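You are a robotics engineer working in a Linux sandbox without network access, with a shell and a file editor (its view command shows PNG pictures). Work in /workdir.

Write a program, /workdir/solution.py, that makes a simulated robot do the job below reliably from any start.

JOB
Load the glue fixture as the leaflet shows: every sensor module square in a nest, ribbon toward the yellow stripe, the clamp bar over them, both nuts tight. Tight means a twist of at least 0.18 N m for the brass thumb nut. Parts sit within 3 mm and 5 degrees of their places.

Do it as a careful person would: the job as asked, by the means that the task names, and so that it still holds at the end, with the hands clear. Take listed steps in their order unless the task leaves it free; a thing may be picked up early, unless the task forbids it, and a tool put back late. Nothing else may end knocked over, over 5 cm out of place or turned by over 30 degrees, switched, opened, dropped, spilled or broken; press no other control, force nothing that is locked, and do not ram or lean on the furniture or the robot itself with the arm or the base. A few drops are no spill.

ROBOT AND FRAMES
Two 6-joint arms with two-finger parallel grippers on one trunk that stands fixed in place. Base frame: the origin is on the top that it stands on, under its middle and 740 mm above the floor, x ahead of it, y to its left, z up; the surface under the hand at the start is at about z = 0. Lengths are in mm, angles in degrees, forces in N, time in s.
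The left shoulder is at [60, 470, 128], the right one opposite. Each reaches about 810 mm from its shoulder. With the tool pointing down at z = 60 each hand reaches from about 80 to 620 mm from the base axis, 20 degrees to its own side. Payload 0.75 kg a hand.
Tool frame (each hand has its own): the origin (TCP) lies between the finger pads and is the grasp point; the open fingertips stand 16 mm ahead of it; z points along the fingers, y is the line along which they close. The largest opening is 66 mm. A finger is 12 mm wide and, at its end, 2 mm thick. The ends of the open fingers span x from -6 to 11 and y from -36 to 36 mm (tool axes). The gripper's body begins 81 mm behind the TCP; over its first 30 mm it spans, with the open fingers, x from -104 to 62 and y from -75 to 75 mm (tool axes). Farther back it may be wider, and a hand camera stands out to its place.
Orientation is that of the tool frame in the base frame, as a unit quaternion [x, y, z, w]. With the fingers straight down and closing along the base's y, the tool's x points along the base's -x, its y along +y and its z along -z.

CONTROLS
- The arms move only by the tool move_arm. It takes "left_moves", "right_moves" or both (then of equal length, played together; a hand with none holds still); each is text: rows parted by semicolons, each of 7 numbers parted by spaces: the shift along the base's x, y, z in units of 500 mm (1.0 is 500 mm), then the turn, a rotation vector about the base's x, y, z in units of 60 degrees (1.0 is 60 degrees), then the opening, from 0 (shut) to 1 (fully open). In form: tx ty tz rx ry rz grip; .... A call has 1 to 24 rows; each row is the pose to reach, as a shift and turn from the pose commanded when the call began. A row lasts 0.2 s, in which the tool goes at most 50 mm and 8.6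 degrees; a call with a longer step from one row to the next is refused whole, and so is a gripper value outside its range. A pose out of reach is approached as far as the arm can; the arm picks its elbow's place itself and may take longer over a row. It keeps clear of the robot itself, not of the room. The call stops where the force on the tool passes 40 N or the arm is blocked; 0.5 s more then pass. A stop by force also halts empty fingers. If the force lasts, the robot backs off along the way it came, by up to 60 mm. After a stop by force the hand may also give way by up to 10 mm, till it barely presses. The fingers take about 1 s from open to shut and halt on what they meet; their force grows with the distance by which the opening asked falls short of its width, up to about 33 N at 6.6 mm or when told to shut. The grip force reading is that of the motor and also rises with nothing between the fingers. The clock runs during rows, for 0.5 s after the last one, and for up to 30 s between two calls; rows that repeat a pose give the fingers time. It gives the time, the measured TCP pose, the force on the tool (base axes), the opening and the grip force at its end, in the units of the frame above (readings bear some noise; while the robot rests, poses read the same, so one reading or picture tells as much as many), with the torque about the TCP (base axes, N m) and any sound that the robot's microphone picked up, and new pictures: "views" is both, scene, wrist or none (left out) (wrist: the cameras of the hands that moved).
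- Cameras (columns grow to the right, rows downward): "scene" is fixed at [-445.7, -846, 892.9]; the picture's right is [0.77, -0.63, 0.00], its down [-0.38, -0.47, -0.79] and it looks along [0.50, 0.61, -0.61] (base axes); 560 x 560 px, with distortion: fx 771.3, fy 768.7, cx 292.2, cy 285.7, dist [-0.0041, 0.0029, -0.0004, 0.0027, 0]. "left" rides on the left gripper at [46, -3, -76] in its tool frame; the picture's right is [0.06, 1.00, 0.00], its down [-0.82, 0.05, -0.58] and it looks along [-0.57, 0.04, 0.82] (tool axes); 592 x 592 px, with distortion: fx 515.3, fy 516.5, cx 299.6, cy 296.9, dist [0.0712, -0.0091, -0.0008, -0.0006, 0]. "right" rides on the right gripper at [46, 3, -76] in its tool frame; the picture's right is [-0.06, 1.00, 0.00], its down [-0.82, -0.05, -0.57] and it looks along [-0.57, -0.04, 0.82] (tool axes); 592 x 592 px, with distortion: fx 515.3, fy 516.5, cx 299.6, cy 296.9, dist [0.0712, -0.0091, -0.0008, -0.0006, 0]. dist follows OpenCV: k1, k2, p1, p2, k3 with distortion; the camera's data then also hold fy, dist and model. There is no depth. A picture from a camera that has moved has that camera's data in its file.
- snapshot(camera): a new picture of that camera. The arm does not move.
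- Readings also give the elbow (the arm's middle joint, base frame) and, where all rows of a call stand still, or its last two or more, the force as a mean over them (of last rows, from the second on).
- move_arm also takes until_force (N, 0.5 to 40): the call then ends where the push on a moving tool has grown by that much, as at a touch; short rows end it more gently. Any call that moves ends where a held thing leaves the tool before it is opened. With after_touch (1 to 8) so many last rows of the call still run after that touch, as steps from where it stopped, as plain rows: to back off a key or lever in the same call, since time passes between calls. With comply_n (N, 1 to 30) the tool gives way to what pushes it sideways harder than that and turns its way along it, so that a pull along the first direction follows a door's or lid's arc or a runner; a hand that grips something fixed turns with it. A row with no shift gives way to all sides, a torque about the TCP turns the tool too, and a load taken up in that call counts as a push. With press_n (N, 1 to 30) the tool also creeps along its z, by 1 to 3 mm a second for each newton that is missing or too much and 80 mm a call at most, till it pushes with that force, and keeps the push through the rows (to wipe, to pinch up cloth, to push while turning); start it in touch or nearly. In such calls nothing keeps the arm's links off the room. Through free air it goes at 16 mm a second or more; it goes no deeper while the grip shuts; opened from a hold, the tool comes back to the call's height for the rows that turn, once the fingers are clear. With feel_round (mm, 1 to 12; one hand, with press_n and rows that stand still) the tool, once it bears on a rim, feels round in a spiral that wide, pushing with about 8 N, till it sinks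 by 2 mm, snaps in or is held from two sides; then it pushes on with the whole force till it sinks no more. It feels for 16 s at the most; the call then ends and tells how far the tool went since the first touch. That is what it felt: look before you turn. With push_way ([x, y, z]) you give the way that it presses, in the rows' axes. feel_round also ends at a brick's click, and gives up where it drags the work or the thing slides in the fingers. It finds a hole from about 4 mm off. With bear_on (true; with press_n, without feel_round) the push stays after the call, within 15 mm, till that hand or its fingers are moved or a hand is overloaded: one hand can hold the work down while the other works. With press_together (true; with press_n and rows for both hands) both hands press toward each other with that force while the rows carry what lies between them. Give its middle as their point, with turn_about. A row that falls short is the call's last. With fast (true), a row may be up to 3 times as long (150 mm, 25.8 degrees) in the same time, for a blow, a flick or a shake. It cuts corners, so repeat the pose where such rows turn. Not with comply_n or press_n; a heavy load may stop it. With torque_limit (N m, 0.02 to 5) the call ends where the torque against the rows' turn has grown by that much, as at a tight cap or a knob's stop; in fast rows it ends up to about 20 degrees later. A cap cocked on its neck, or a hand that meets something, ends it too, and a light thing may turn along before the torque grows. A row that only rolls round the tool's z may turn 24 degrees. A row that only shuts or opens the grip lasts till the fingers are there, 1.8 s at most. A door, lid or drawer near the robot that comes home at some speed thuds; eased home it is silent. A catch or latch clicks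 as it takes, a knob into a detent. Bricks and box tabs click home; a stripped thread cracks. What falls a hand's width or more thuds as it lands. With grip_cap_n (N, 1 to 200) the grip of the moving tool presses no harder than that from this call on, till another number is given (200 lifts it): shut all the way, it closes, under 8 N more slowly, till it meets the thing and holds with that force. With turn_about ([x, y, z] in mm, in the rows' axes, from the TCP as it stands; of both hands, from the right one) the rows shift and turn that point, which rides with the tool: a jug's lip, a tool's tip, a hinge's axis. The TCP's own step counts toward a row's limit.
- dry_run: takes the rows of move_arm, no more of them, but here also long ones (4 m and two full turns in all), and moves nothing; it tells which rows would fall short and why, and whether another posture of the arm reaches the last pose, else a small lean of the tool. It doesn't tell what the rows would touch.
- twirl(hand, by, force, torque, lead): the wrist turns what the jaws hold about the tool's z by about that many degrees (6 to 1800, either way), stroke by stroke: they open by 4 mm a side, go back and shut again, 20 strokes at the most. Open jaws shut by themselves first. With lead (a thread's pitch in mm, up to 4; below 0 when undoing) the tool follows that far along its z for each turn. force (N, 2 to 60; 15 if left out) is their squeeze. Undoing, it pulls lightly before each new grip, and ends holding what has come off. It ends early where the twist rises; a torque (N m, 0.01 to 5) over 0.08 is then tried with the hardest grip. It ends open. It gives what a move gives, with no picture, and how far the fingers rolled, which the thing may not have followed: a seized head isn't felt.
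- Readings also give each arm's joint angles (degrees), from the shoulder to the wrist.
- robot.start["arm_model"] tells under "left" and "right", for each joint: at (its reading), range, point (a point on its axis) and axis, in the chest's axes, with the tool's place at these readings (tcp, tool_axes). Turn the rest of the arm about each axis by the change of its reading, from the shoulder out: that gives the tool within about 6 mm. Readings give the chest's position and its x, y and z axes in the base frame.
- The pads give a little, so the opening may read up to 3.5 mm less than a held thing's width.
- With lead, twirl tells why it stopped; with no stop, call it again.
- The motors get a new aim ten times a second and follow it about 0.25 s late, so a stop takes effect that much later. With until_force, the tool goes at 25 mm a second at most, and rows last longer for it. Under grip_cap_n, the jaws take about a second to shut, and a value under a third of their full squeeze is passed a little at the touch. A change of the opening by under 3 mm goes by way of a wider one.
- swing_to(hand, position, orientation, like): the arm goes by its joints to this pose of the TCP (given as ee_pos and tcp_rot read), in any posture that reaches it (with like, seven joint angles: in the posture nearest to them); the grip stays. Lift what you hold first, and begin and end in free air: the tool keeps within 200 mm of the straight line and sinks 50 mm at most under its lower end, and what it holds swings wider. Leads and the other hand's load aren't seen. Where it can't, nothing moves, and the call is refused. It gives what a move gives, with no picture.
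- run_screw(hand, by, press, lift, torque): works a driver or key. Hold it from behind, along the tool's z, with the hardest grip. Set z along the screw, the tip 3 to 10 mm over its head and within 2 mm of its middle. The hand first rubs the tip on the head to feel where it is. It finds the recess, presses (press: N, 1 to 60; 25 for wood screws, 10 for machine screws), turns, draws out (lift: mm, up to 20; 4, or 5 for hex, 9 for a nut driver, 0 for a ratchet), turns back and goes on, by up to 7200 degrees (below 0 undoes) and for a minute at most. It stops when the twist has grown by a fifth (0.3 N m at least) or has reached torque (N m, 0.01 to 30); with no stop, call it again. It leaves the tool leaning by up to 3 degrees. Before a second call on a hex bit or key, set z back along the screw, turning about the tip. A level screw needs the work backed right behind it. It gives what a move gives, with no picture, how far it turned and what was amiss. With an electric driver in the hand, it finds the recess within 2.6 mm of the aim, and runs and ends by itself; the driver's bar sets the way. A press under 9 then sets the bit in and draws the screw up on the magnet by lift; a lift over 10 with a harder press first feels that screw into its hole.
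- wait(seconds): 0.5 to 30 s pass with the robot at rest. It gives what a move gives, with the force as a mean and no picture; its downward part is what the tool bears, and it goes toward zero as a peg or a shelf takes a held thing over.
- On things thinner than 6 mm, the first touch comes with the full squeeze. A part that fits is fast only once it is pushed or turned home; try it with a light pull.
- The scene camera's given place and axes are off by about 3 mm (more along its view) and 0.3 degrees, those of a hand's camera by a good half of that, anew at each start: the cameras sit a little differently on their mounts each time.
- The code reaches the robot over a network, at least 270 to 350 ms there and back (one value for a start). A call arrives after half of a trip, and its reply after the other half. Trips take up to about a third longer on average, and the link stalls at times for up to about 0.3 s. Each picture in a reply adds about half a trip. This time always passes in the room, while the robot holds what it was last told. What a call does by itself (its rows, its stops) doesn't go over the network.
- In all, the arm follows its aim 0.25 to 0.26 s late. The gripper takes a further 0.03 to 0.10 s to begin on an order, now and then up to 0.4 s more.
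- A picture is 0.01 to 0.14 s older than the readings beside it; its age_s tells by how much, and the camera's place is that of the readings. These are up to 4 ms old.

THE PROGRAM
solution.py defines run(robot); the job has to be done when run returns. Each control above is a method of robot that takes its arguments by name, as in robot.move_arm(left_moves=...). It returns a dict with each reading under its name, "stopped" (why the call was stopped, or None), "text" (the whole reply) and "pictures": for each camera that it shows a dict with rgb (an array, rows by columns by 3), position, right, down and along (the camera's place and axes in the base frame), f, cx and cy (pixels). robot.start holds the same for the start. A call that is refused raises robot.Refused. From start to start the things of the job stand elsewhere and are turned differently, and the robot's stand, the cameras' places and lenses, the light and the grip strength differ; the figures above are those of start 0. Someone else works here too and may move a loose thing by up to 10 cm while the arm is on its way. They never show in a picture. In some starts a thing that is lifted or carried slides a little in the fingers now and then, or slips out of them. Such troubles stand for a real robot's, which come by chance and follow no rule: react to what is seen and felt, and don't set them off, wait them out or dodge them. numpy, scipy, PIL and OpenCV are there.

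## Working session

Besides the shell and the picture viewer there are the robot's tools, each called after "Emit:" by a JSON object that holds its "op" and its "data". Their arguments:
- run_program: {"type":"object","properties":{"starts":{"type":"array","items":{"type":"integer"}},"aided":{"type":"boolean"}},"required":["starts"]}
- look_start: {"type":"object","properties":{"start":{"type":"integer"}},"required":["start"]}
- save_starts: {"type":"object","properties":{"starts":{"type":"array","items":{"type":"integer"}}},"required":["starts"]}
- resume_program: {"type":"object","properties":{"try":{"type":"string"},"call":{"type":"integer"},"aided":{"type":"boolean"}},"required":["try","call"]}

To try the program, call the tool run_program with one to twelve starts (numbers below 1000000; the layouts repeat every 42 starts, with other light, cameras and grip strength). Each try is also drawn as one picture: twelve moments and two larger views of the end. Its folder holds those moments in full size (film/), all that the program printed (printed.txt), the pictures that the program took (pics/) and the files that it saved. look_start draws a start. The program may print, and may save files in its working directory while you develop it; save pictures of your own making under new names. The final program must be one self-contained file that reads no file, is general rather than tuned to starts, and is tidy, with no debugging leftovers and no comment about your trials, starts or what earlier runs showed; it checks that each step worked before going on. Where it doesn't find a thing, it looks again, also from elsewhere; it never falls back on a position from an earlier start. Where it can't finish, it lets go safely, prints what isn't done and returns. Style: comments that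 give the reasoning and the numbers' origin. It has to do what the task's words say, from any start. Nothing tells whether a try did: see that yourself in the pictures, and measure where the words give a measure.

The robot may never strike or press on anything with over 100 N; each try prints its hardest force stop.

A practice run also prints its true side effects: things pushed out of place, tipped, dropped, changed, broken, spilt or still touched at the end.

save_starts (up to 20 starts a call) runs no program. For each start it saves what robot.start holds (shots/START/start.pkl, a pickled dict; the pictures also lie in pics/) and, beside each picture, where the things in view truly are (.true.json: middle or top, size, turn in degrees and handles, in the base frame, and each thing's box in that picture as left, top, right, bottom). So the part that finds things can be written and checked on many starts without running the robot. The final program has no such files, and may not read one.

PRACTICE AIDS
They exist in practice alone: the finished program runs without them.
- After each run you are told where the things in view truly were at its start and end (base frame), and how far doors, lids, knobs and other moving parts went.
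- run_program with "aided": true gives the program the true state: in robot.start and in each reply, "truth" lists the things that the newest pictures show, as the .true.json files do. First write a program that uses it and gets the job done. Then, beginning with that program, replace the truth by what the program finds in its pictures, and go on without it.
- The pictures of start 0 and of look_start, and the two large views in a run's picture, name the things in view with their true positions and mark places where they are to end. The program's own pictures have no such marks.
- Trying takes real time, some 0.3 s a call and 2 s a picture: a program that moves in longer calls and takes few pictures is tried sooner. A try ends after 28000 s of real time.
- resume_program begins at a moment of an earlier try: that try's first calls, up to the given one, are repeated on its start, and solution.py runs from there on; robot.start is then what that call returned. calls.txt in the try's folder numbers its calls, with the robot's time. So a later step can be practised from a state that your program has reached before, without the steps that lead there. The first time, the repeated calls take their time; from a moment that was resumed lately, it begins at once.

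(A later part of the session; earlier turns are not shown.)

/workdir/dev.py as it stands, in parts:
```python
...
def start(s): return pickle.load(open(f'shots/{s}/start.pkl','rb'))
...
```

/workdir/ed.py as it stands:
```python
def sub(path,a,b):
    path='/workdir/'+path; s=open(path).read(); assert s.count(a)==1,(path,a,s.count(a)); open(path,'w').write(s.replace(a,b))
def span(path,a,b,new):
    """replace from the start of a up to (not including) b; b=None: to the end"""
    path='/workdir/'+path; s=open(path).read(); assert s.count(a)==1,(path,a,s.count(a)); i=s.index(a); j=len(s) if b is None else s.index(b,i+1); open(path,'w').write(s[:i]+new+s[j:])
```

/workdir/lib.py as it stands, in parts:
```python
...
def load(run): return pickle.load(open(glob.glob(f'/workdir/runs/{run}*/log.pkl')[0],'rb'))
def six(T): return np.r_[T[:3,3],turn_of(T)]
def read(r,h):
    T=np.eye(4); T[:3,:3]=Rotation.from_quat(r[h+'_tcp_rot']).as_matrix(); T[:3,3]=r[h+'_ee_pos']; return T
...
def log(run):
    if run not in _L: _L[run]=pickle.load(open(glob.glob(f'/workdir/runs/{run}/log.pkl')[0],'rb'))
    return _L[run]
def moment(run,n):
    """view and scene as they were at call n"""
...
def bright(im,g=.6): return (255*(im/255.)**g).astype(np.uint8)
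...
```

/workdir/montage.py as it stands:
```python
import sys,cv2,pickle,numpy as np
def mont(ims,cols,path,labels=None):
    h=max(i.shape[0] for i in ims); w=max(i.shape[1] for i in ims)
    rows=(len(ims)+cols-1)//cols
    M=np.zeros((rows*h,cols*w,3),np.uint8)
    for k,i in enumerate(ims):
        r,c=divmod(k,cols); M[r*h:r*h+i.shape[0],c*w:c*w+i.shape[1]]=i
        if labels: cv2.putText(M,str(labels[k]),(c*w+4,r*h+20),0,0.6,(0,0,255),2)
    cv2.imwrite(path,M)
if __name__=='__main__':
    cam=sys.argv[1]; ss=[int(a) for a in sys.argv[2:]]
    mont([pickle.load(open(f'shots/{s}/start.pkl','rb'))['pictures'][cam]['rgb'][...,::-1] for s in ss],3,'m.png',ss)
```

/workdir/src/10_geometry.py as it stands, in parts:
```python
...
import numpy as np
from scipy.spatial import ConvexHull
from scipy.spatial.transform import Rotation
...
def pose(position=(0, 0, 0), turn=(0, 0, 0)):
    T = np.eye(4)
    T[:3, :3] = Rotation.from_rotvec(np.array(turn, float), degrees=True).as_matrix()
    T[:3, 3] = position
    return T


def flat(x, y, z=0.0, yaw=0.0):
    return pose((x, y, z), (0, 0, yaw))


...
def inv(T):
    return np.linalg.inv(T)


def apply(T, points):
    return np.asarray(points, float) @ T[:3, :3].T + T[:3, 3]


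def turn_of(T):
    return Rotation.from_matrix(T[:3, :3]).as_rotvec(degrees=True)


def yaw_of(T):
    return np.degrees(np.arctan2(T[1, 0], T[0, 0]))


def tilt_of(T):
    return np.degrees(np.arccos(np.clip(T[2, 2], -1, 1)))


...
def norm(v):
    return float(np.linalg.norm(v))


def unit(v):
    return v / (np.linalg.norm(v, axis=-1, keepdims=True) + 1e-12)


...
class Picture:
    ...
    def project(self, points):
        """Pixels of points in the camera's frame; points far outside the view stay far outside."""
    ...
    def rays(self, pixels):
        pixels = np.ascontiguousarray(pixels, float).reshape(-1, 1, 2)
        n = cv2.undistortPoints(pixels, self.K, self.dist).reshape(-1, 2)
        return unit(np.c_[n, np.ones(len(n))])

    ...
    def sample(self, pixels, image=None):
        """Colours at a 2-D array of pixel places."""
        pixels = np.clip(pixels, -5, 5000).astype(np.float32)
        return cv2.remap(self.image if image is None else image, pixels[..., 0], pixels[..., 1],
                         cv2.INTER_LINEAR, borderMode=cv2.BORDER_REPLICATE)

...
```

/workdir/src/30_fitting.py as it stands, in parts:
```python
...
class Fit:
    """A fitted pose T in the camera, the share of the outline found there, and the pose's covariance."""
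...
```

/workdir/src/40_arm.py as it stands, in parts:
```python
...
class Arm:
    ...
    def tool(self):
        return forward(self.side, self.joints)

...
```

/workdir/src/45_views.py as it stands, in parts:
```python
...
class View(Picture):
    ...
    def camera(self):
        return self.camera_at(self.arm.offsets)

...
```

View /workdir/m.png

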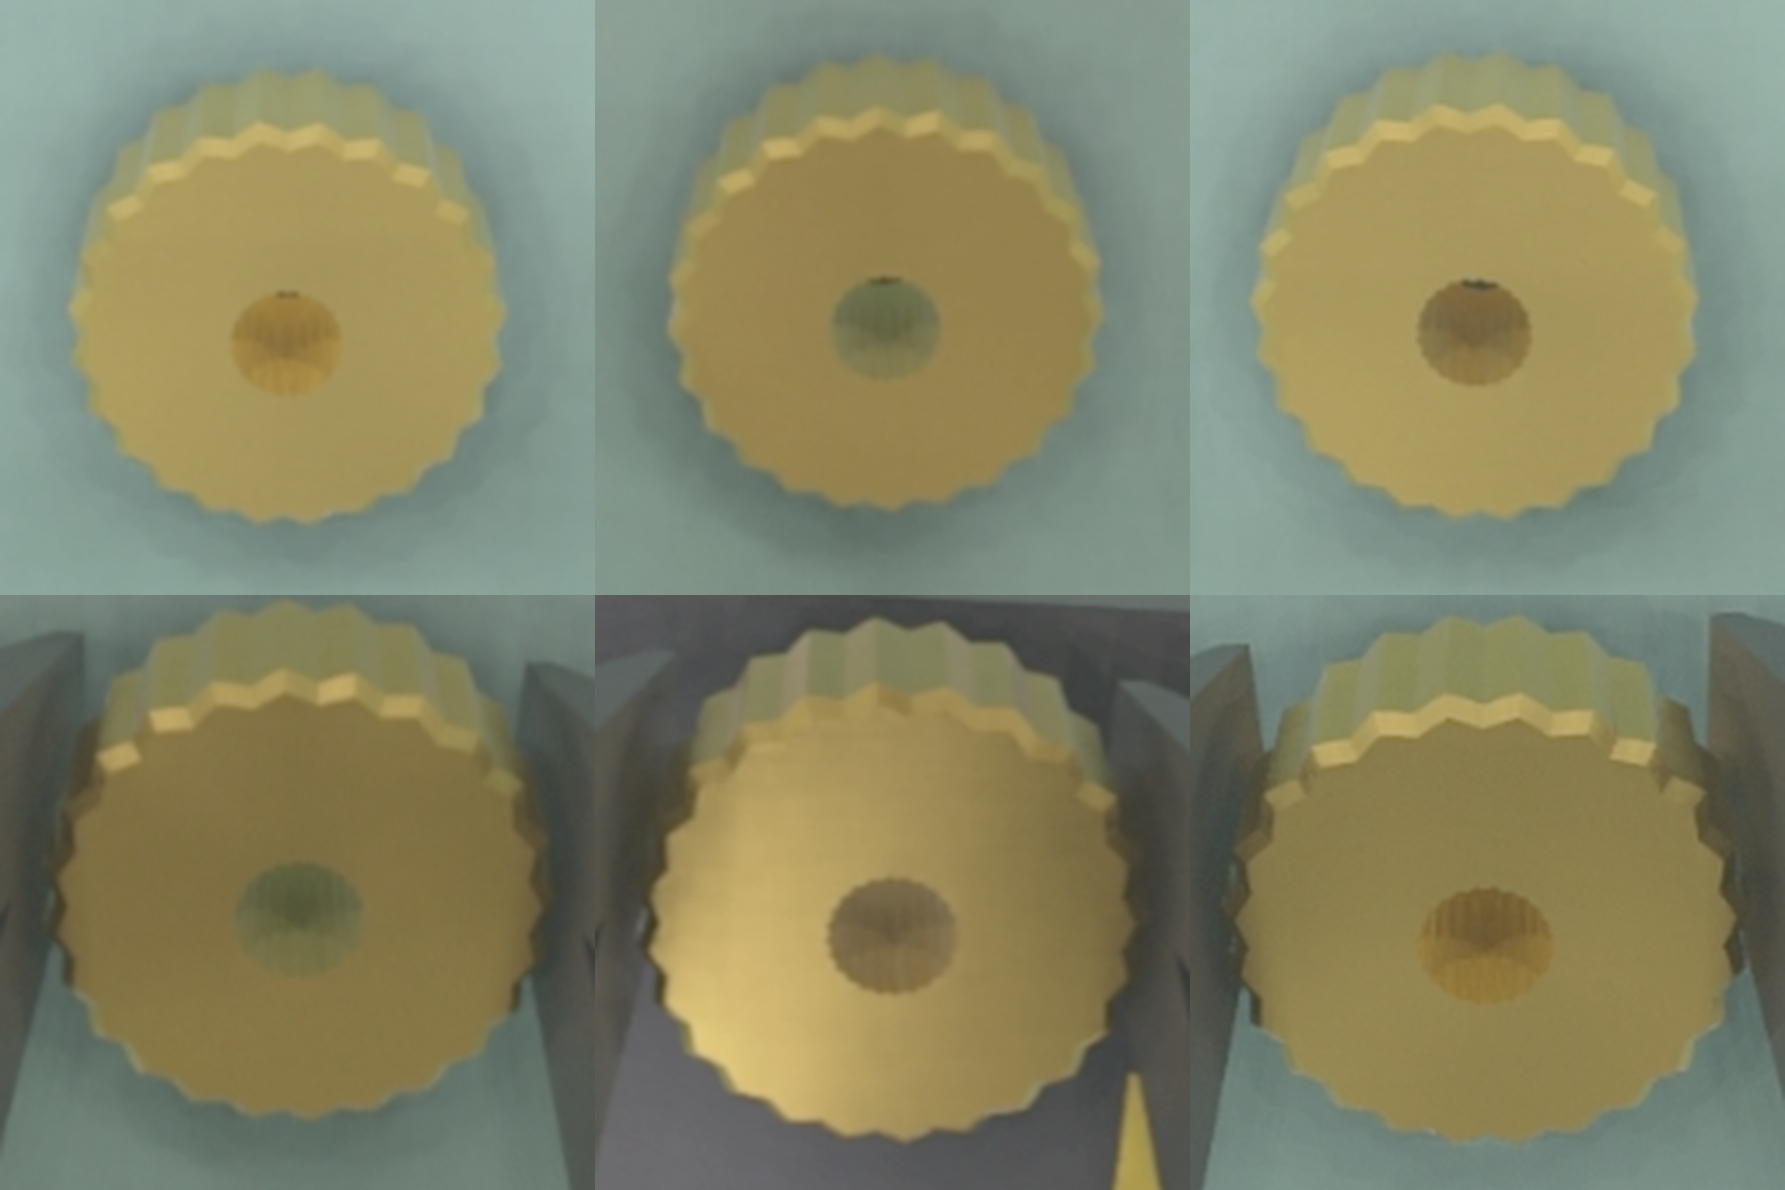

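```bash
cd /workdir && cat > t16.py <<'E'
from lib import *
from scipy.optimize import minimize
print([t for t in log('013_start0')['views'][-1]['truth'] if 'nut' in t['name']][:1])
def wires(d):
    def ring(r0,r1,z,n=48):
        a=np.arange(n+1)*2*np.pi/n; r=np.where(np.arange(n+1)%2,r1,r0)
        p=np.c_[r*np.cos(a),r*np.sin(a),np.full(n+1,z)]
        return np.stack([p[:-1],p[1:]],1)
    return [ring(d['to'],d['ti'],15),ring(d['h'],d['h'],15,16),ring(13,d['ri'],d['z1']),ring(13,d['ri'],d['z0'])]
def grads(V):
    im=cv2.GaussianBlur(V.rgb.astype(np.float32),(0,0),.8)
    return cv2.Sobel(im,-1,1,0)/8,cv2.Sobel(im,-1,0,1)/8
def segs(T,d):
    W=wires(d); eye=inv(T)[:3,3]; m=W[3].mean(1)
    front=((eye-m)[:,:2]*unit(m[:,:2])).sum(1)>15
    return np.vstack([W[0],W[1],W[2][front],W[3][front]]),front
def score(V,G,T,S):
    P=V.project(apply(T,S.reshape(-1,3))).reshape(-1,2,2)
    e=unit(P[:,1]-P[:,0]); t=np.array([.2,.4,.6,.8])[None,:,None]
    px=P[:,:1]*(1-t)+P[:,1:]*t
    from scipy.ndimage import map_coordinates as mc
    g=[np.stack([mc(Gi[...,c],[px[...,1],px[...,0]],order=1) for c in range(3)],-1).mean(1) for Gi in G]
    v=np.linalg.norm(g[0]*e[:,1:]-g[1]*e[:,:1],axis=1)
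    return np.sqrt(v).mean()
d=dict(to=12.3,ti=11.5,h=3.1,ri=12.2,z1=14.3,z0=6)
views=[]
for n in (252,281,344,292,305,354,263,369):
    V,S=moment('013_start0',n); a=V.arm
    p=a.load or min(S.all(NUT),key=lambda t:norm(t.place-a.tool[:3,3]))
    T=a.tool@p.T if a.load else p.T
    T=inv(V.camera)@flat(*T[:3,3],yaw_of(T)); G=grads(V)
    best=(0,)
    for yaw in np.arange(0,15,2.5):
        U=T@flat(0,0,0,yaw); Sg=segs(U,d)[0]
        for x in np.arange(-2,2.1,.4):
            for y in np.arange(-1.2,1.3,.4):
                s=score(V,G,U@pose((x,y,0)),Sg)
                if s>best[0]: best=(s,U@pose((x,y,0)))
    views.append([V,G,best[1],n,T]); print(n,best[0])
def refine(v,d,free=6):
    V,G,T=v[:3]; Sg=segs(T,d)[0]; los=unit(inv(T)[:3,3]-(0,0,15))
    P=lambda x:T@pose((0,0,15))@pose(np.r_[x[:2],0]*.3+los*x[2],x[3:]*1.5)@pose((0,0,-15))
    r=minimize(lambda x:-score(V,G,P(x),Sg),np.zeros(6),method='Nelder-Mead',options=dict(initial_simplex=np.vstack([np.zeros(6),np.eye(6)]),xatol=.02,fatol=1e-4))
    v[2]=P(r.x); return -r.fun
for it in range(3):
    sc=[refine(v,d) for v in views]
    for k in d:
        c=d[k]+np.linspace(-1,1,21)*(2 if k=='z0' else .5)
        s=[]
        for x in c:
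            dd={**d,k:x}; s.append(np.mean([score(v[0],v[1],v[2],segs(v[2],dd)[0]) for v in views]))
        d[k]=c[np.argmax(s)]
    print(np.round(sc,2),{k:round(x,2) for k,x in d.items()})
ims=[]
for V,G,T,n,T0 in views:
    print(n,six(inv(T0)@T),'tilt',tilt_of(V.camera@T).round(1),(V.camera@T)[:3,3],[(t['centre'],t['tilt']) for t in V.truth if 'nut' in t['name']])
    c=V.project(apply(T,(0,0,11)))
    im=cv2.getRectSubPix(V.rgb[...,::-1].copy(),(171,171),tuple(map(float,c)))
    im=bright(cv2.resize(im,None,fx=2.5,fy=2.5,interpolation=cv2.INTER_LANCZOS4))
    for p in (V.project(apply(T,segs(T,d)[0][:,0]))-c+85.5)*2.5-.5: cv2.circle(im,tuple((p*16).astype(int)),20,(0,0,255),-1,cv2.LINE_AA,4)
    ims.append(im)
cv2.imwrite('m.png',np.vstack([np.hstack(ims[i:i+4]) for i in range(0,len(ims),4)]))
E
time python t16.py
```

```text
[{'name': 'brass thumb nut', 'centre': [202.0, -106.0, 13.0], 'size': [26.0, 26.0, 15.0], 'yaw': 1.0, 'tilt': 90, 'foot_top_z': [-2.0, 28.0]}]
252 2.6846936521634475
281 2.756376688921005
344 3.1462038591576804
292 2.775900970288639
305 3.1051192154667824
354 3.2091817347567426
263 3.316184665408037
369 3.9134704190925773
[3.23 3.13 3.48 3.12 4.14 3.39 3.5  4.3 ] {'to': np.float64(12.15), 'ti': np.float64(11.55), 'h': np.float64(3.3), 'ri': np.float64(12.3), 'z1': np.float64(14.3), 'z0': np.float64(5.8)}
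[3.28 3.21 3.61 3.24 4.27 3.57 3.68 4.57] {'to': np.float64(12.15), 'ti': np.float64(11.55), 'h': np.float64(3.3), 'ri': np.float64(12.35), 'z1': np.float64(14.35), 'z0': np.float64(5.6)}
[3.29 3.21 3.6  3.26 4.3  3.59 3.71 4.61] {'to': np.float64(12.15), 'ti': np.float64(11.55), 'h': np.float64(3.3), 'ri': np.float64(12.35), 'z1': np.float64(14.35), 'z0': np.float64(5.4)}
252 [-0.21 -0.43  2.83  0.74  0.56  2.98] tilt 0.9 [ 360.82 -102.6     2.77] [([399.0, -199.0, 8.0], 0), ([369.0, -101.0, 8.0], 0)]
281 [-0.62 -0.54  1.87  0.32  0.64  6.21] tilt 0.7 [117.09  -4.08   2.11] [([399.0, -199.0, 8.0], 0), ([122.0, -2.0, 8.0], 0)]
344 [-0.28 -0.4   1.67  0.78  0.24  4.67] tilt 0.8 [ 394.35 -199.12    4.06] [([399.0, -199.0, 8.0], 0), ([265.0, 272.0, 14.0], 170)]
292 [-1.49 -0.1   1.31 -0.49  1.38  7.07] tilt 1.5 [112.93  -6.49   5.54] [([399.0, -199.0, 8.0], 0), ([117.0, -4.0, 11.0], 1)]
305 [-1.27  0.03  0.95  1.27  7.32  7.24] tilt 7.4 [255.95 166.82  44.74] [([399.0, -199.0, 8.0], 0), ([260.0, 168.0, 51.0], 7)]
354 [ 0.08 -0.    0.96 -0.23  0.89  4.92] tilt 0.9 [ 393.45 -201.37   11.51] [([398.0, -201.0, 15.0], 1), ([265.0, 272.0, 14.0], 170)]
263 [ 1.52 -0.06  0.82  0.71  0.28  5.48] tilt 0.8 [ 362.46 -101.75    9.1 ] [([399.0, -199.0, 8.0], 0), ([370.0, -99.0, 15.0], 0)]
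369 [ 0.74 -0.06  0.4  -0.89  0.23  3.95] tilt 0.9 [254.71 -69.52  42.87] [([260.0, -68.0, 49.0], 0), ([265.0, 272.0, 14.0], 170)]
real	0m18.820s
user	0m17.301s
sys	0m0.633s
```

View /workdir/m.png

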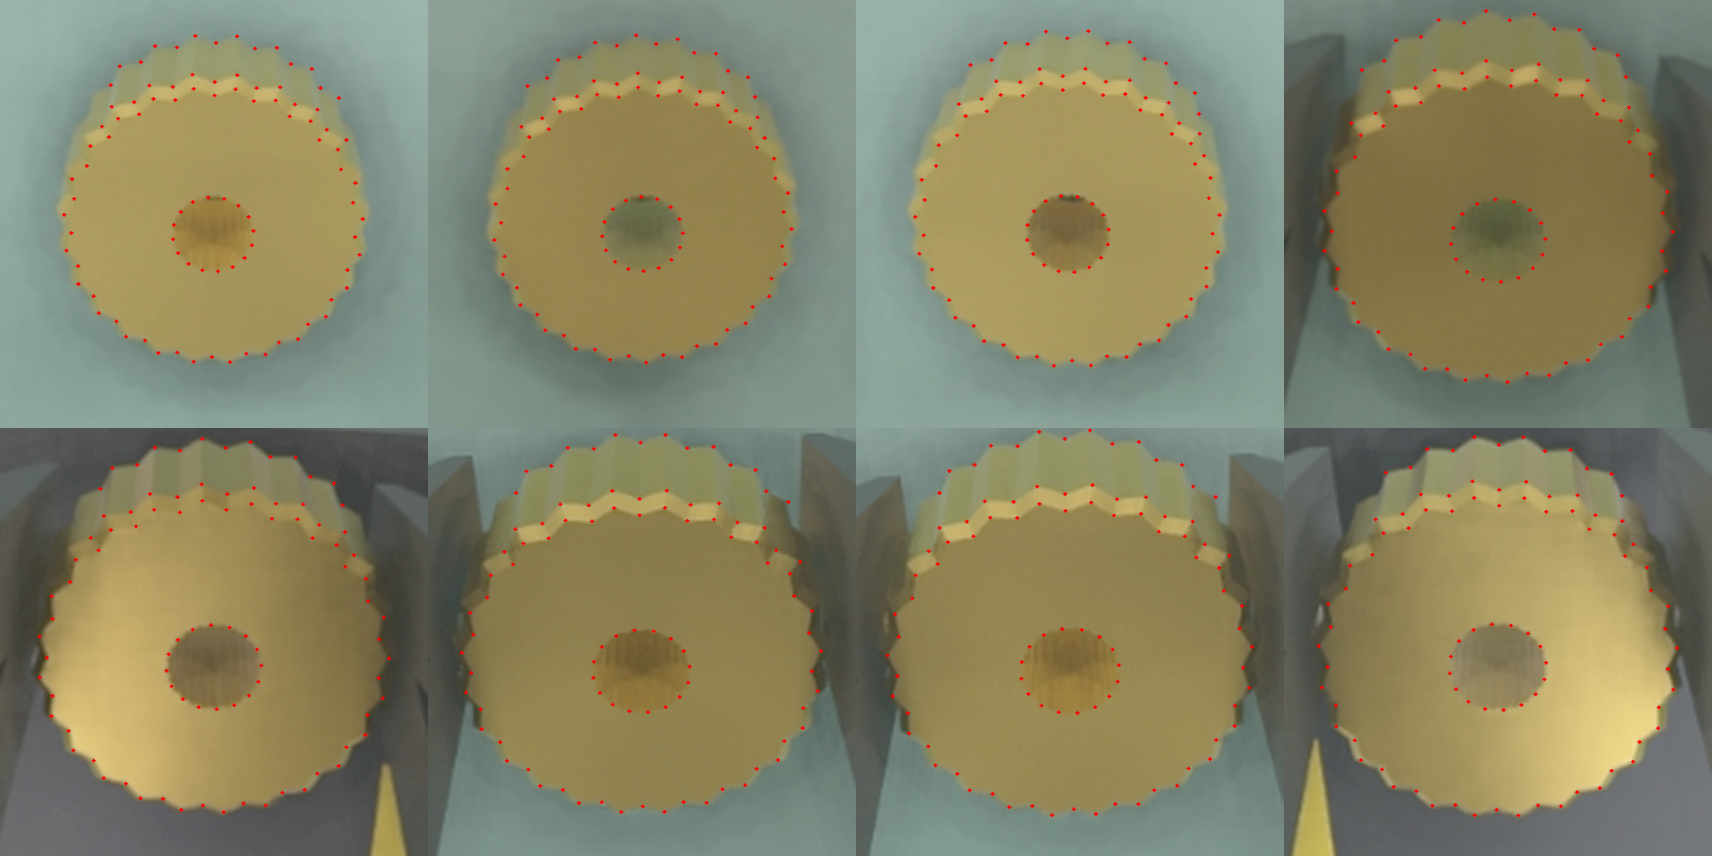

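```bash
cd /workdir && cat > t17.py <<'E'
from lib import *
for f in sorted(glob.glob('shots/*/start.pkl'))[:14]:
    r=pickle.load(open(f,'rb'))
    print(f.split('/')[1],[ (r[h+'_ee_pos'], turn_of(read(r,h)@inv(DOWN)).round(1).tolist()) for h in ('left','right')])
E
python t17.py; head -c 1500 exp_fric.py; ls runs | head -20
```

```text
0 [([302.9, 182.1, 250.4], [0.7, 0.6, -0.3]), ([345.7, -72.7, 224.5], [-0.8, 0.6, 0.2])]
1 [([358.2, 317.1, 288.0], [0.3, 0.7, -0.1]), ([344.0, -80.0, 224.7], [-0.8, 0.6, 0.1])]
10 [([330.9, 121.1, 225.6], [0.7, 0.5, -0.3]), ([299.5, -187.5, 289.1], [-0.5, 0.3, 0.3])]
11 [([395.6, 469.6, 203.5], [0.1, 0.7, 0.0]), ([289.3, -302.2, 352.7], [-0.5, 0.5, 0.1])]
12 [([370.8, 330.8, 286.8], [0.3, 0.7, -0.1]), ([288.6, -3.2, 227.2], [-0.6, 0.5, 0.2])]
13 [([345.8, 234.2, 226.2], [0.6, 0.6, -0.2]), ([339.8, -94.1, 224.6], [-0.8, 0.6, 0.2])]
14 [([396.4, 469.8, 247.2], [0.0, 0.7, 0.0]), ([412.4, -416.2, 252.2], [-0.2, 0.7, -0.0])]
15 [([331.5, 119.5, 226.1], [0.6, 0.5, -0.5]), ([291.2, -199.9, 268.4], [-0.7, 0.5, 0.2])]
16 [([396.1, 470.6, 203.7], [-0.1, 0.7, -0.0]), ([276.5, -360.9, 315.0], [-0.3, 0.6, -0.0])]
17 [([324.6, 137.4, 225.5], [0.8, 0.6, -0.2]), ([324.6, -138.2, 226.2], [-0.7, 0.5, 0.2])]
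18 [([396.7, 470.5, 294.0], [0.0, 0.9, -0.2]), ([305.0, -350.7, 299.9], [-0.3, 0.6, -0.0])]
19 [([287.9, 17.0, 224.9], [0.9, 0.3, -0.3]), ([362.4, -375.1, 299.8], [-0.2, 0.6, -0.0])]
2 [([348.9, 50.3, 224.7], [0.8, 0.5, -0.3]), ([352.5, -289.1, 227.0], [-0.5, 0.6, 0.2])]
20 [([348.2, 55.0, 224.8], [0.8, 0.6, -0.3]), ([387.4, -287.4, 256.1], [-0.5, 0.7, 0.1])]

import pickle
class Arm:
    def __init__(s, robot, name, log):
        s.robot, s.name, s.side, s.log = robot, name, 1 if name=='left' else -1, log
        s.grip=1; s.take(robot.start); s.cmd=s.read.copy()
    def take(s, r):
        s.read=np.eye(4); s.read[:3,:3]=Rotation.from_quat(r[s.name+'_tcp_rot']).as_matrix(); s.read[:3,3]=r[s.name+'_ee_pos']
        s.q=inverse(s.side,s.read)
    def send(s,Ts,tag='',**kw):
        rows=[]
        for T in Ts:
            d=difference(T,s.cmd); rows.append(np.r_[d[:3]/500,d[3:]/60,s.grip])
        r=s.robot.move_arm(**{s.name+'_moves':';'.join(' '.join('%.6f'%v for v in x) for x in rows)},**kw)
        s.cmd=Ts[-1]; s.take(r); s.rec(r,tag)
        if r['stopped'] or 'out of reach' in r['text']: print(r['text'])
    def rec(s,r,tag):
        s.log.append(dict(tag=tag,t=r['time_s'],qc=inverse(s.side,s.cmd),q=s.q,joints=r[s.name+'_joint angles'],read=s.read,cmd=s.cmd,force=r[s.name+'_wrist_force']))
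    def wait(s,t,tag='wait'):
        r=s.robot.wait(seconds=t); s.take(r); s.rec(r,tag)
    def go(s,T,**kw):
        d=difference(T,s.cmd); n=int(max(norm(d[:3])/40,norm(d[3:])/7))+1
        Ts=[]
        for t in np.arange(1,n+1)/n:
            U=pose(turn=d[3:]*t)@s.cmd; U[:3,3]=s.cmd[:3,3]+d[:3]*t; Ts.append(U)
        s.send(Ts,**kw)
    def jq(s,qs,tag): s.send([forward(s.side,q) for q in qs],tag)
def tool(x,y,z,yaw=0,pitch=0): return flat(x,y,z,yaw)@pose(turn=(0,pitch,0))@DOWN
def run(robot):
    log=[]; a=Arm(robot,'left',log); b002_start1
005_start0
006_start0
007_start1
007_start12
007_start28
007_start37
007_start5
007_start9
008_start0
008_start1
008_start5
009_start0
009_start12
009_start16
009_start18
009_start22
009_start24
009_start28
009_start3
```

```bash
cd /workdir && cat >> src/30_fitting.py <<'E'


def nut_edges():
    """The nut's sharp edges as pairs of points: the bore's mouth, and three rims with 24 teeth each."""
    rings = []
    for radii, z, count in (((3.35, 3.35), 15, 16), ((12.3, 11.7), 15, 48), ((13, 12.35), 14.3, 48), ((13, 12.35), 5.7, 48)):
        a, r = np.arange(count + 1) * 2 * np.pi / count, np.resize(radii, count + 1)
        points = np.c_[r * np.cos(a), r * np.sin(a), np.full(count + 1, z)]
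        rings.append(np.stack([points[:-1], points[1:]], 1))
    return np.vstack(rings)


def fit_teeth(picture, T, rough):
    """The pose of a nut seen from close by, `rough` mm about T. It mirrors its surroundings, so any edge counts.

    Its share tells by how much the best pose stands out from the others.
    """
    edges, eye = nut_edges(), inv(T)[:3, 3]
    middles = edges.mean(1)
    edges = edges[(middles[:, 2] > 10) | (((eye - middles) * unit(middles * (1, 1, 0))).sum(1) > 15)] - (0, 0, 15)
    top, sight = T @ pose((0, 0, 15)), unit(eye - (0, 0, 15))
    slopes = [cv2.Sobel(picture.image, -1, dx, 1 - dx) / 8 for dx in (1, 0)]

    def varied(x):
        """x holds shifts in the top's plane and along the line of sight, and a turn; each unit is about a pixel."""
        return top @ pose(0.2 * np.r_[x[:2], 0] + x[2] * sight, x[3:])

    def strength(x, shifts=np.zeros((1, 2))):
        a, b = np.moveaxis(picture.project(apply(varied(x), edges)), 1, 0)
        places = np.stack([a + t * (b - a) for t in (0.2, 0.5, 0.8)]).reshape(1, -1, 2) + shifts[:, None]
        gx, gy = (picture.sample(places, slope).reshape(len(shifts), 3, -1, 3).mean(1) for slope in slopes)
        along = unit(b - a)
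        return np.sqrt(np.linalg.norm(gx * along[:, 1:] - gy * along[:, :1], axis=2)).mean(1)

    scale = picture.f / top[2, 3]
    line = np.arange(-rough * scale, rough * scale + 1, 1.5)
    shifts = np.stack(np.meshgrid(line, line), -1).reshape(-1, 2)
    starts = [np.array([0, 0, depth, 0, 0, yaw]) for depth in np.linspace(-rough, rough, 3) * 0.7 for yaw in range(0, 15, 3)]
    coarse = np.array([strength(x, shifts) for x in starts])
    found = []
    for k in np.argsort(-coarse.max(1))[:3]:
        ray = inv(top)[:3, :3] @ picture.rays(picture.project(top[:3, 3]) + shifts[coarse[k].argmax()])[0]
        start = starts[k] + np.r_[(inv(top)[:2, 3] - ray[:2] * inv(top)[2, 3] / ray[2]) / 0.2, 0, 0, 0, 0]
        simplex = start + 1.5 * np.vstack([np.zeros(6), np.eye(6)])
        found.append(minimize(lambda x: -strength(x)[0], start, method="Nelder-Mead",
                              options={"initial_simplex": simplex, "xatol": 0.1, "fatol": 1e-3}))
    best = min(found, key=lambda result: result.fun)
    return Fit(varied(best.x) @ pose((0, 0, -15)), -best.fun / np.median(coarse) - 1, len(edges))
E
python - <<'E'
from ed import *
sub('src/10_geometry.py','from scipy.spatial import ConvexHull','from scipy.optimize import minimize\nfrom scipy.spatial import ConvexHull')
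E
cat > t18.py <<'E'
from lib import *
for v in log('013_start0')['views']:
    n=v['n']
    if n<250: continue
    V,S=moment('013_start0',n); a=V.arm
    p=a.load or min(S.all(NUT),key=lambda t:norm(t.place-a.tool[:3,3]))
    T=a.tool@p.T if a.load else p.T
    T=inv(V.camera)@flat(*T[:3,3],yaw_of(T))
    if norm(T[:3,3])>170: continue
    t=time.time(); f=fit_teeth(V,T,5); t=time.time()-t
    g=fit_teeth(V,T@pose((25,0,0)),5)
    W=inv(S.fixture.T)@V.camera@f.T
    tr=min([x for x in V.truth if 'nut' in x['name']],key=lambda x:norm(x['centre']-(V.camera@f.T)[:3,3]))
    print(n,'%.2f %.2f  %.1fs'%(f.share,g.share,t),'d%.0f'%norm(T[:3,3]),'tool',(a.mount@f.T)[:3,3].round(1),'mid',apply(W,(0,0,7.5)).round(1),'%.1f'%tilt_of(W),np.array(tr['centre'])-(260,50,0),tr['tilt'])
E
python t18.py
```

```text
250 2.07 0.36  0.5s d170 tool [ 5.7  1.3 92.1] mid [ 106.9 -148.5    9.1] 1.2 [ 109. -151.    8.] 0
252 1.77 0.19  1.2s d123 tool [-0.6  0.1 38.7] mid [ 107.6 -149.3    9.2] 1.5 [ 109. -151.    8.] 0
263 2.12 0.45  1.7s d100 tool [ 0.4 -0.1 15.7] mid [ 109.2 -148.4   15.9] 1.2 [ 110. -149.   15.] 0
266 2.63 0.76  1.8s d101 tool [ 0.5 -0.  15.5] mid [-131.6  -46.7   76.4] 5.5 [-131.  -46.   78.] 4
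268 2.25 0.61  1.3s d101 tool [ 0.2 -0.1 15.9] mid [-136.4  -47.2   23.9] 5.8 [-138.  -47.   24.] 5
275 1.76 0.25  1.0s d117 tool [-3.1  1.5 31.7] mid [-136.2  -51.6    7.9] 0.9 [-138.  -52.    8.] 0
279 1.74 0.29  0.5s d161 tool [ 5.8 -4.9 76.1] mid [-139.9  -50.1    9.1] 1.5 [-138.  -52.    8.] 0
281 1.77 0.21  1.2s d123 tool [ 2.   2.9 35.7] mid [-137.5  -52.2    8.8] 1.8 [-138.  -52.    8.] 0
292 1.93 0.53  1.3s d105 tool [ 0.1 -0.1 15.8] mid [-141.3  -54.5   12.3] 2.0 [-143.  -54.   11.] 1
295 2.06 0.67  1.0s d105 tool [ 0.1  0.  15.6] mid [ -3.6 114.1  84.4] 9.8 [ -5. 114.  83.] 9
297 2.14 0.57  1.6s d105 tool [ 0.1  0.1 15.7] mid [ -0.8 119.6  61.3] 9.4 [ -1. 120.  61.] 9
305 2.08 0.84  1.8s d105 tool [ 0.   0.2 15.6] mid [  0.6 117.9  51.3] 8.1 [  0. 118.  51.] 7
313 1.89 0.66  1.8s d105 tool [-0.4  0.3 15.5] mid [  0.3 118.1  51.8] 4.6 [  0. 118.  51.] 3
321 1.85 0.62  1.8s d109 tool [-0.7  0.1 15.9] mid [  0.3 122.1  53.2] 8.3 [  0. 122.  53.] 9
325 0.99 0.88  1.2s d109 tool [-2.8  1.1 20. ] mid [ -0.  118.   53.7] 4.3 [ -1. 121.  57.] 11
327 1.06 0.63  1.3s d109 tool [-3.   1.1 20.1] mid [ -0.4 118.1  47.2] 4.1 [ -1. 122.  51.] 11
329 0.66 0.33  1.2s d109 tool [-3.1 -5.6 22.4] mid [ -1.9 125.3  44.6] 0.8 [  5. 222.  14.] 170
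331 0.60 0.34  1.1s d109 tool [-1.7 -4.1 21.2] mid [ -0.6 124.1  45.9] 2.7 [  5. 222.  14.] 170
333 0.60 0.34  1.0s d109 tool [-1.5 -4.2 20.9] mid [ -0.4 124.1  46.2] 1.9 [  5. 222.  14.] 170
335 0.71 0.49  1.1s d109 tool [-4.2 -5.  23.7] mid [ -2.9 125.   43.4] 4.4 [  5. 222.  14.] 170
342 1.81 0.26  0.9s d162 tool [-3.8  5.  80.3] mid [ 140.7 -245.8   10.8] 1.6 [ 139. -249.    8.] 0
344 2.02 0.24  1.2s d121 tool [ 2.5 -3.  38. ] mid [ 141.1 -246.6   10.7] 1.6 [ 139. -249.    8.] 0
354 2.07 0.43  1.2s d101 tool [-1.5  0.  16. ] mid [ 140.4 -248.7   18.3] 1.3 [ 138. -251.   15.] 1
357 2.18 0.57  1.8s d102 tool [-1.4 -0.2 15.7] mid [  -0.5 -117.7   75.8] 4.2 [  -2. -118.   74.] 4
359 2.21 0.51  1.2s d101 tool [-1.4 -0.2 15.7] mid [   0.3 -119.1   61.1] 6.4 [   0. -119.   61.] 6
369 2.25 0.80  1.0s d101 tool [-3.2 -0.3 16.1] mid [  -0.1 -117.4   49.5] 1.3 [   0. -118.   49.] 0
377 2.09 0.72  1.3s d102 tool [-5.1 -0.3 16. ] mid [  -0.4 -117.6   50.9] 0.8 [   0. -118.   51.] 2
383 2.21 0.65  2.1s d106 tool [-4.1 -0.4 16.2] mid [  -0.4 -121.4   54. ] 3.8 [   0. -122.   53.] 5
391 1.23 0.61  1.2s d107 tool [-6.4 -0.7 20. ] mid [  -0.1 -116.9   49.8] 2.3 [  -1. -122.   52.] 14
393 1.21 0.63  1.3s d107 tool [-6.1 -0.6 19.6] mid [  -0.4 -117.9   47.8] 2.3 [  -1. -122.   50.] 14
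395 0.52 0.47  1.4s d107 tool [-17.2   0.7  27.7] mid [ -3.1 -98.3  42.8] 5.8 [ -58. -156.   13.] 90
397 0.53 0.51  1.6s d107 tool [-17.7   1.   27.9] mid [ -3.  -97.9  42.5] 6.7 [ -58. -156.   13.] 90
399 0.52 0.54  1.4s d107 tool [-18.7   1.8  28.9] mid [ -3.4 -97.1  41.7] 3.9 [ -58. -156.   13.] 90
401 0.49 0.52  1.5s d107 tool [-17.5   1.7  25.7] mid [ -3.5 -99.5  44.7] 1.1 [ -58. -156.   13.] 90
```

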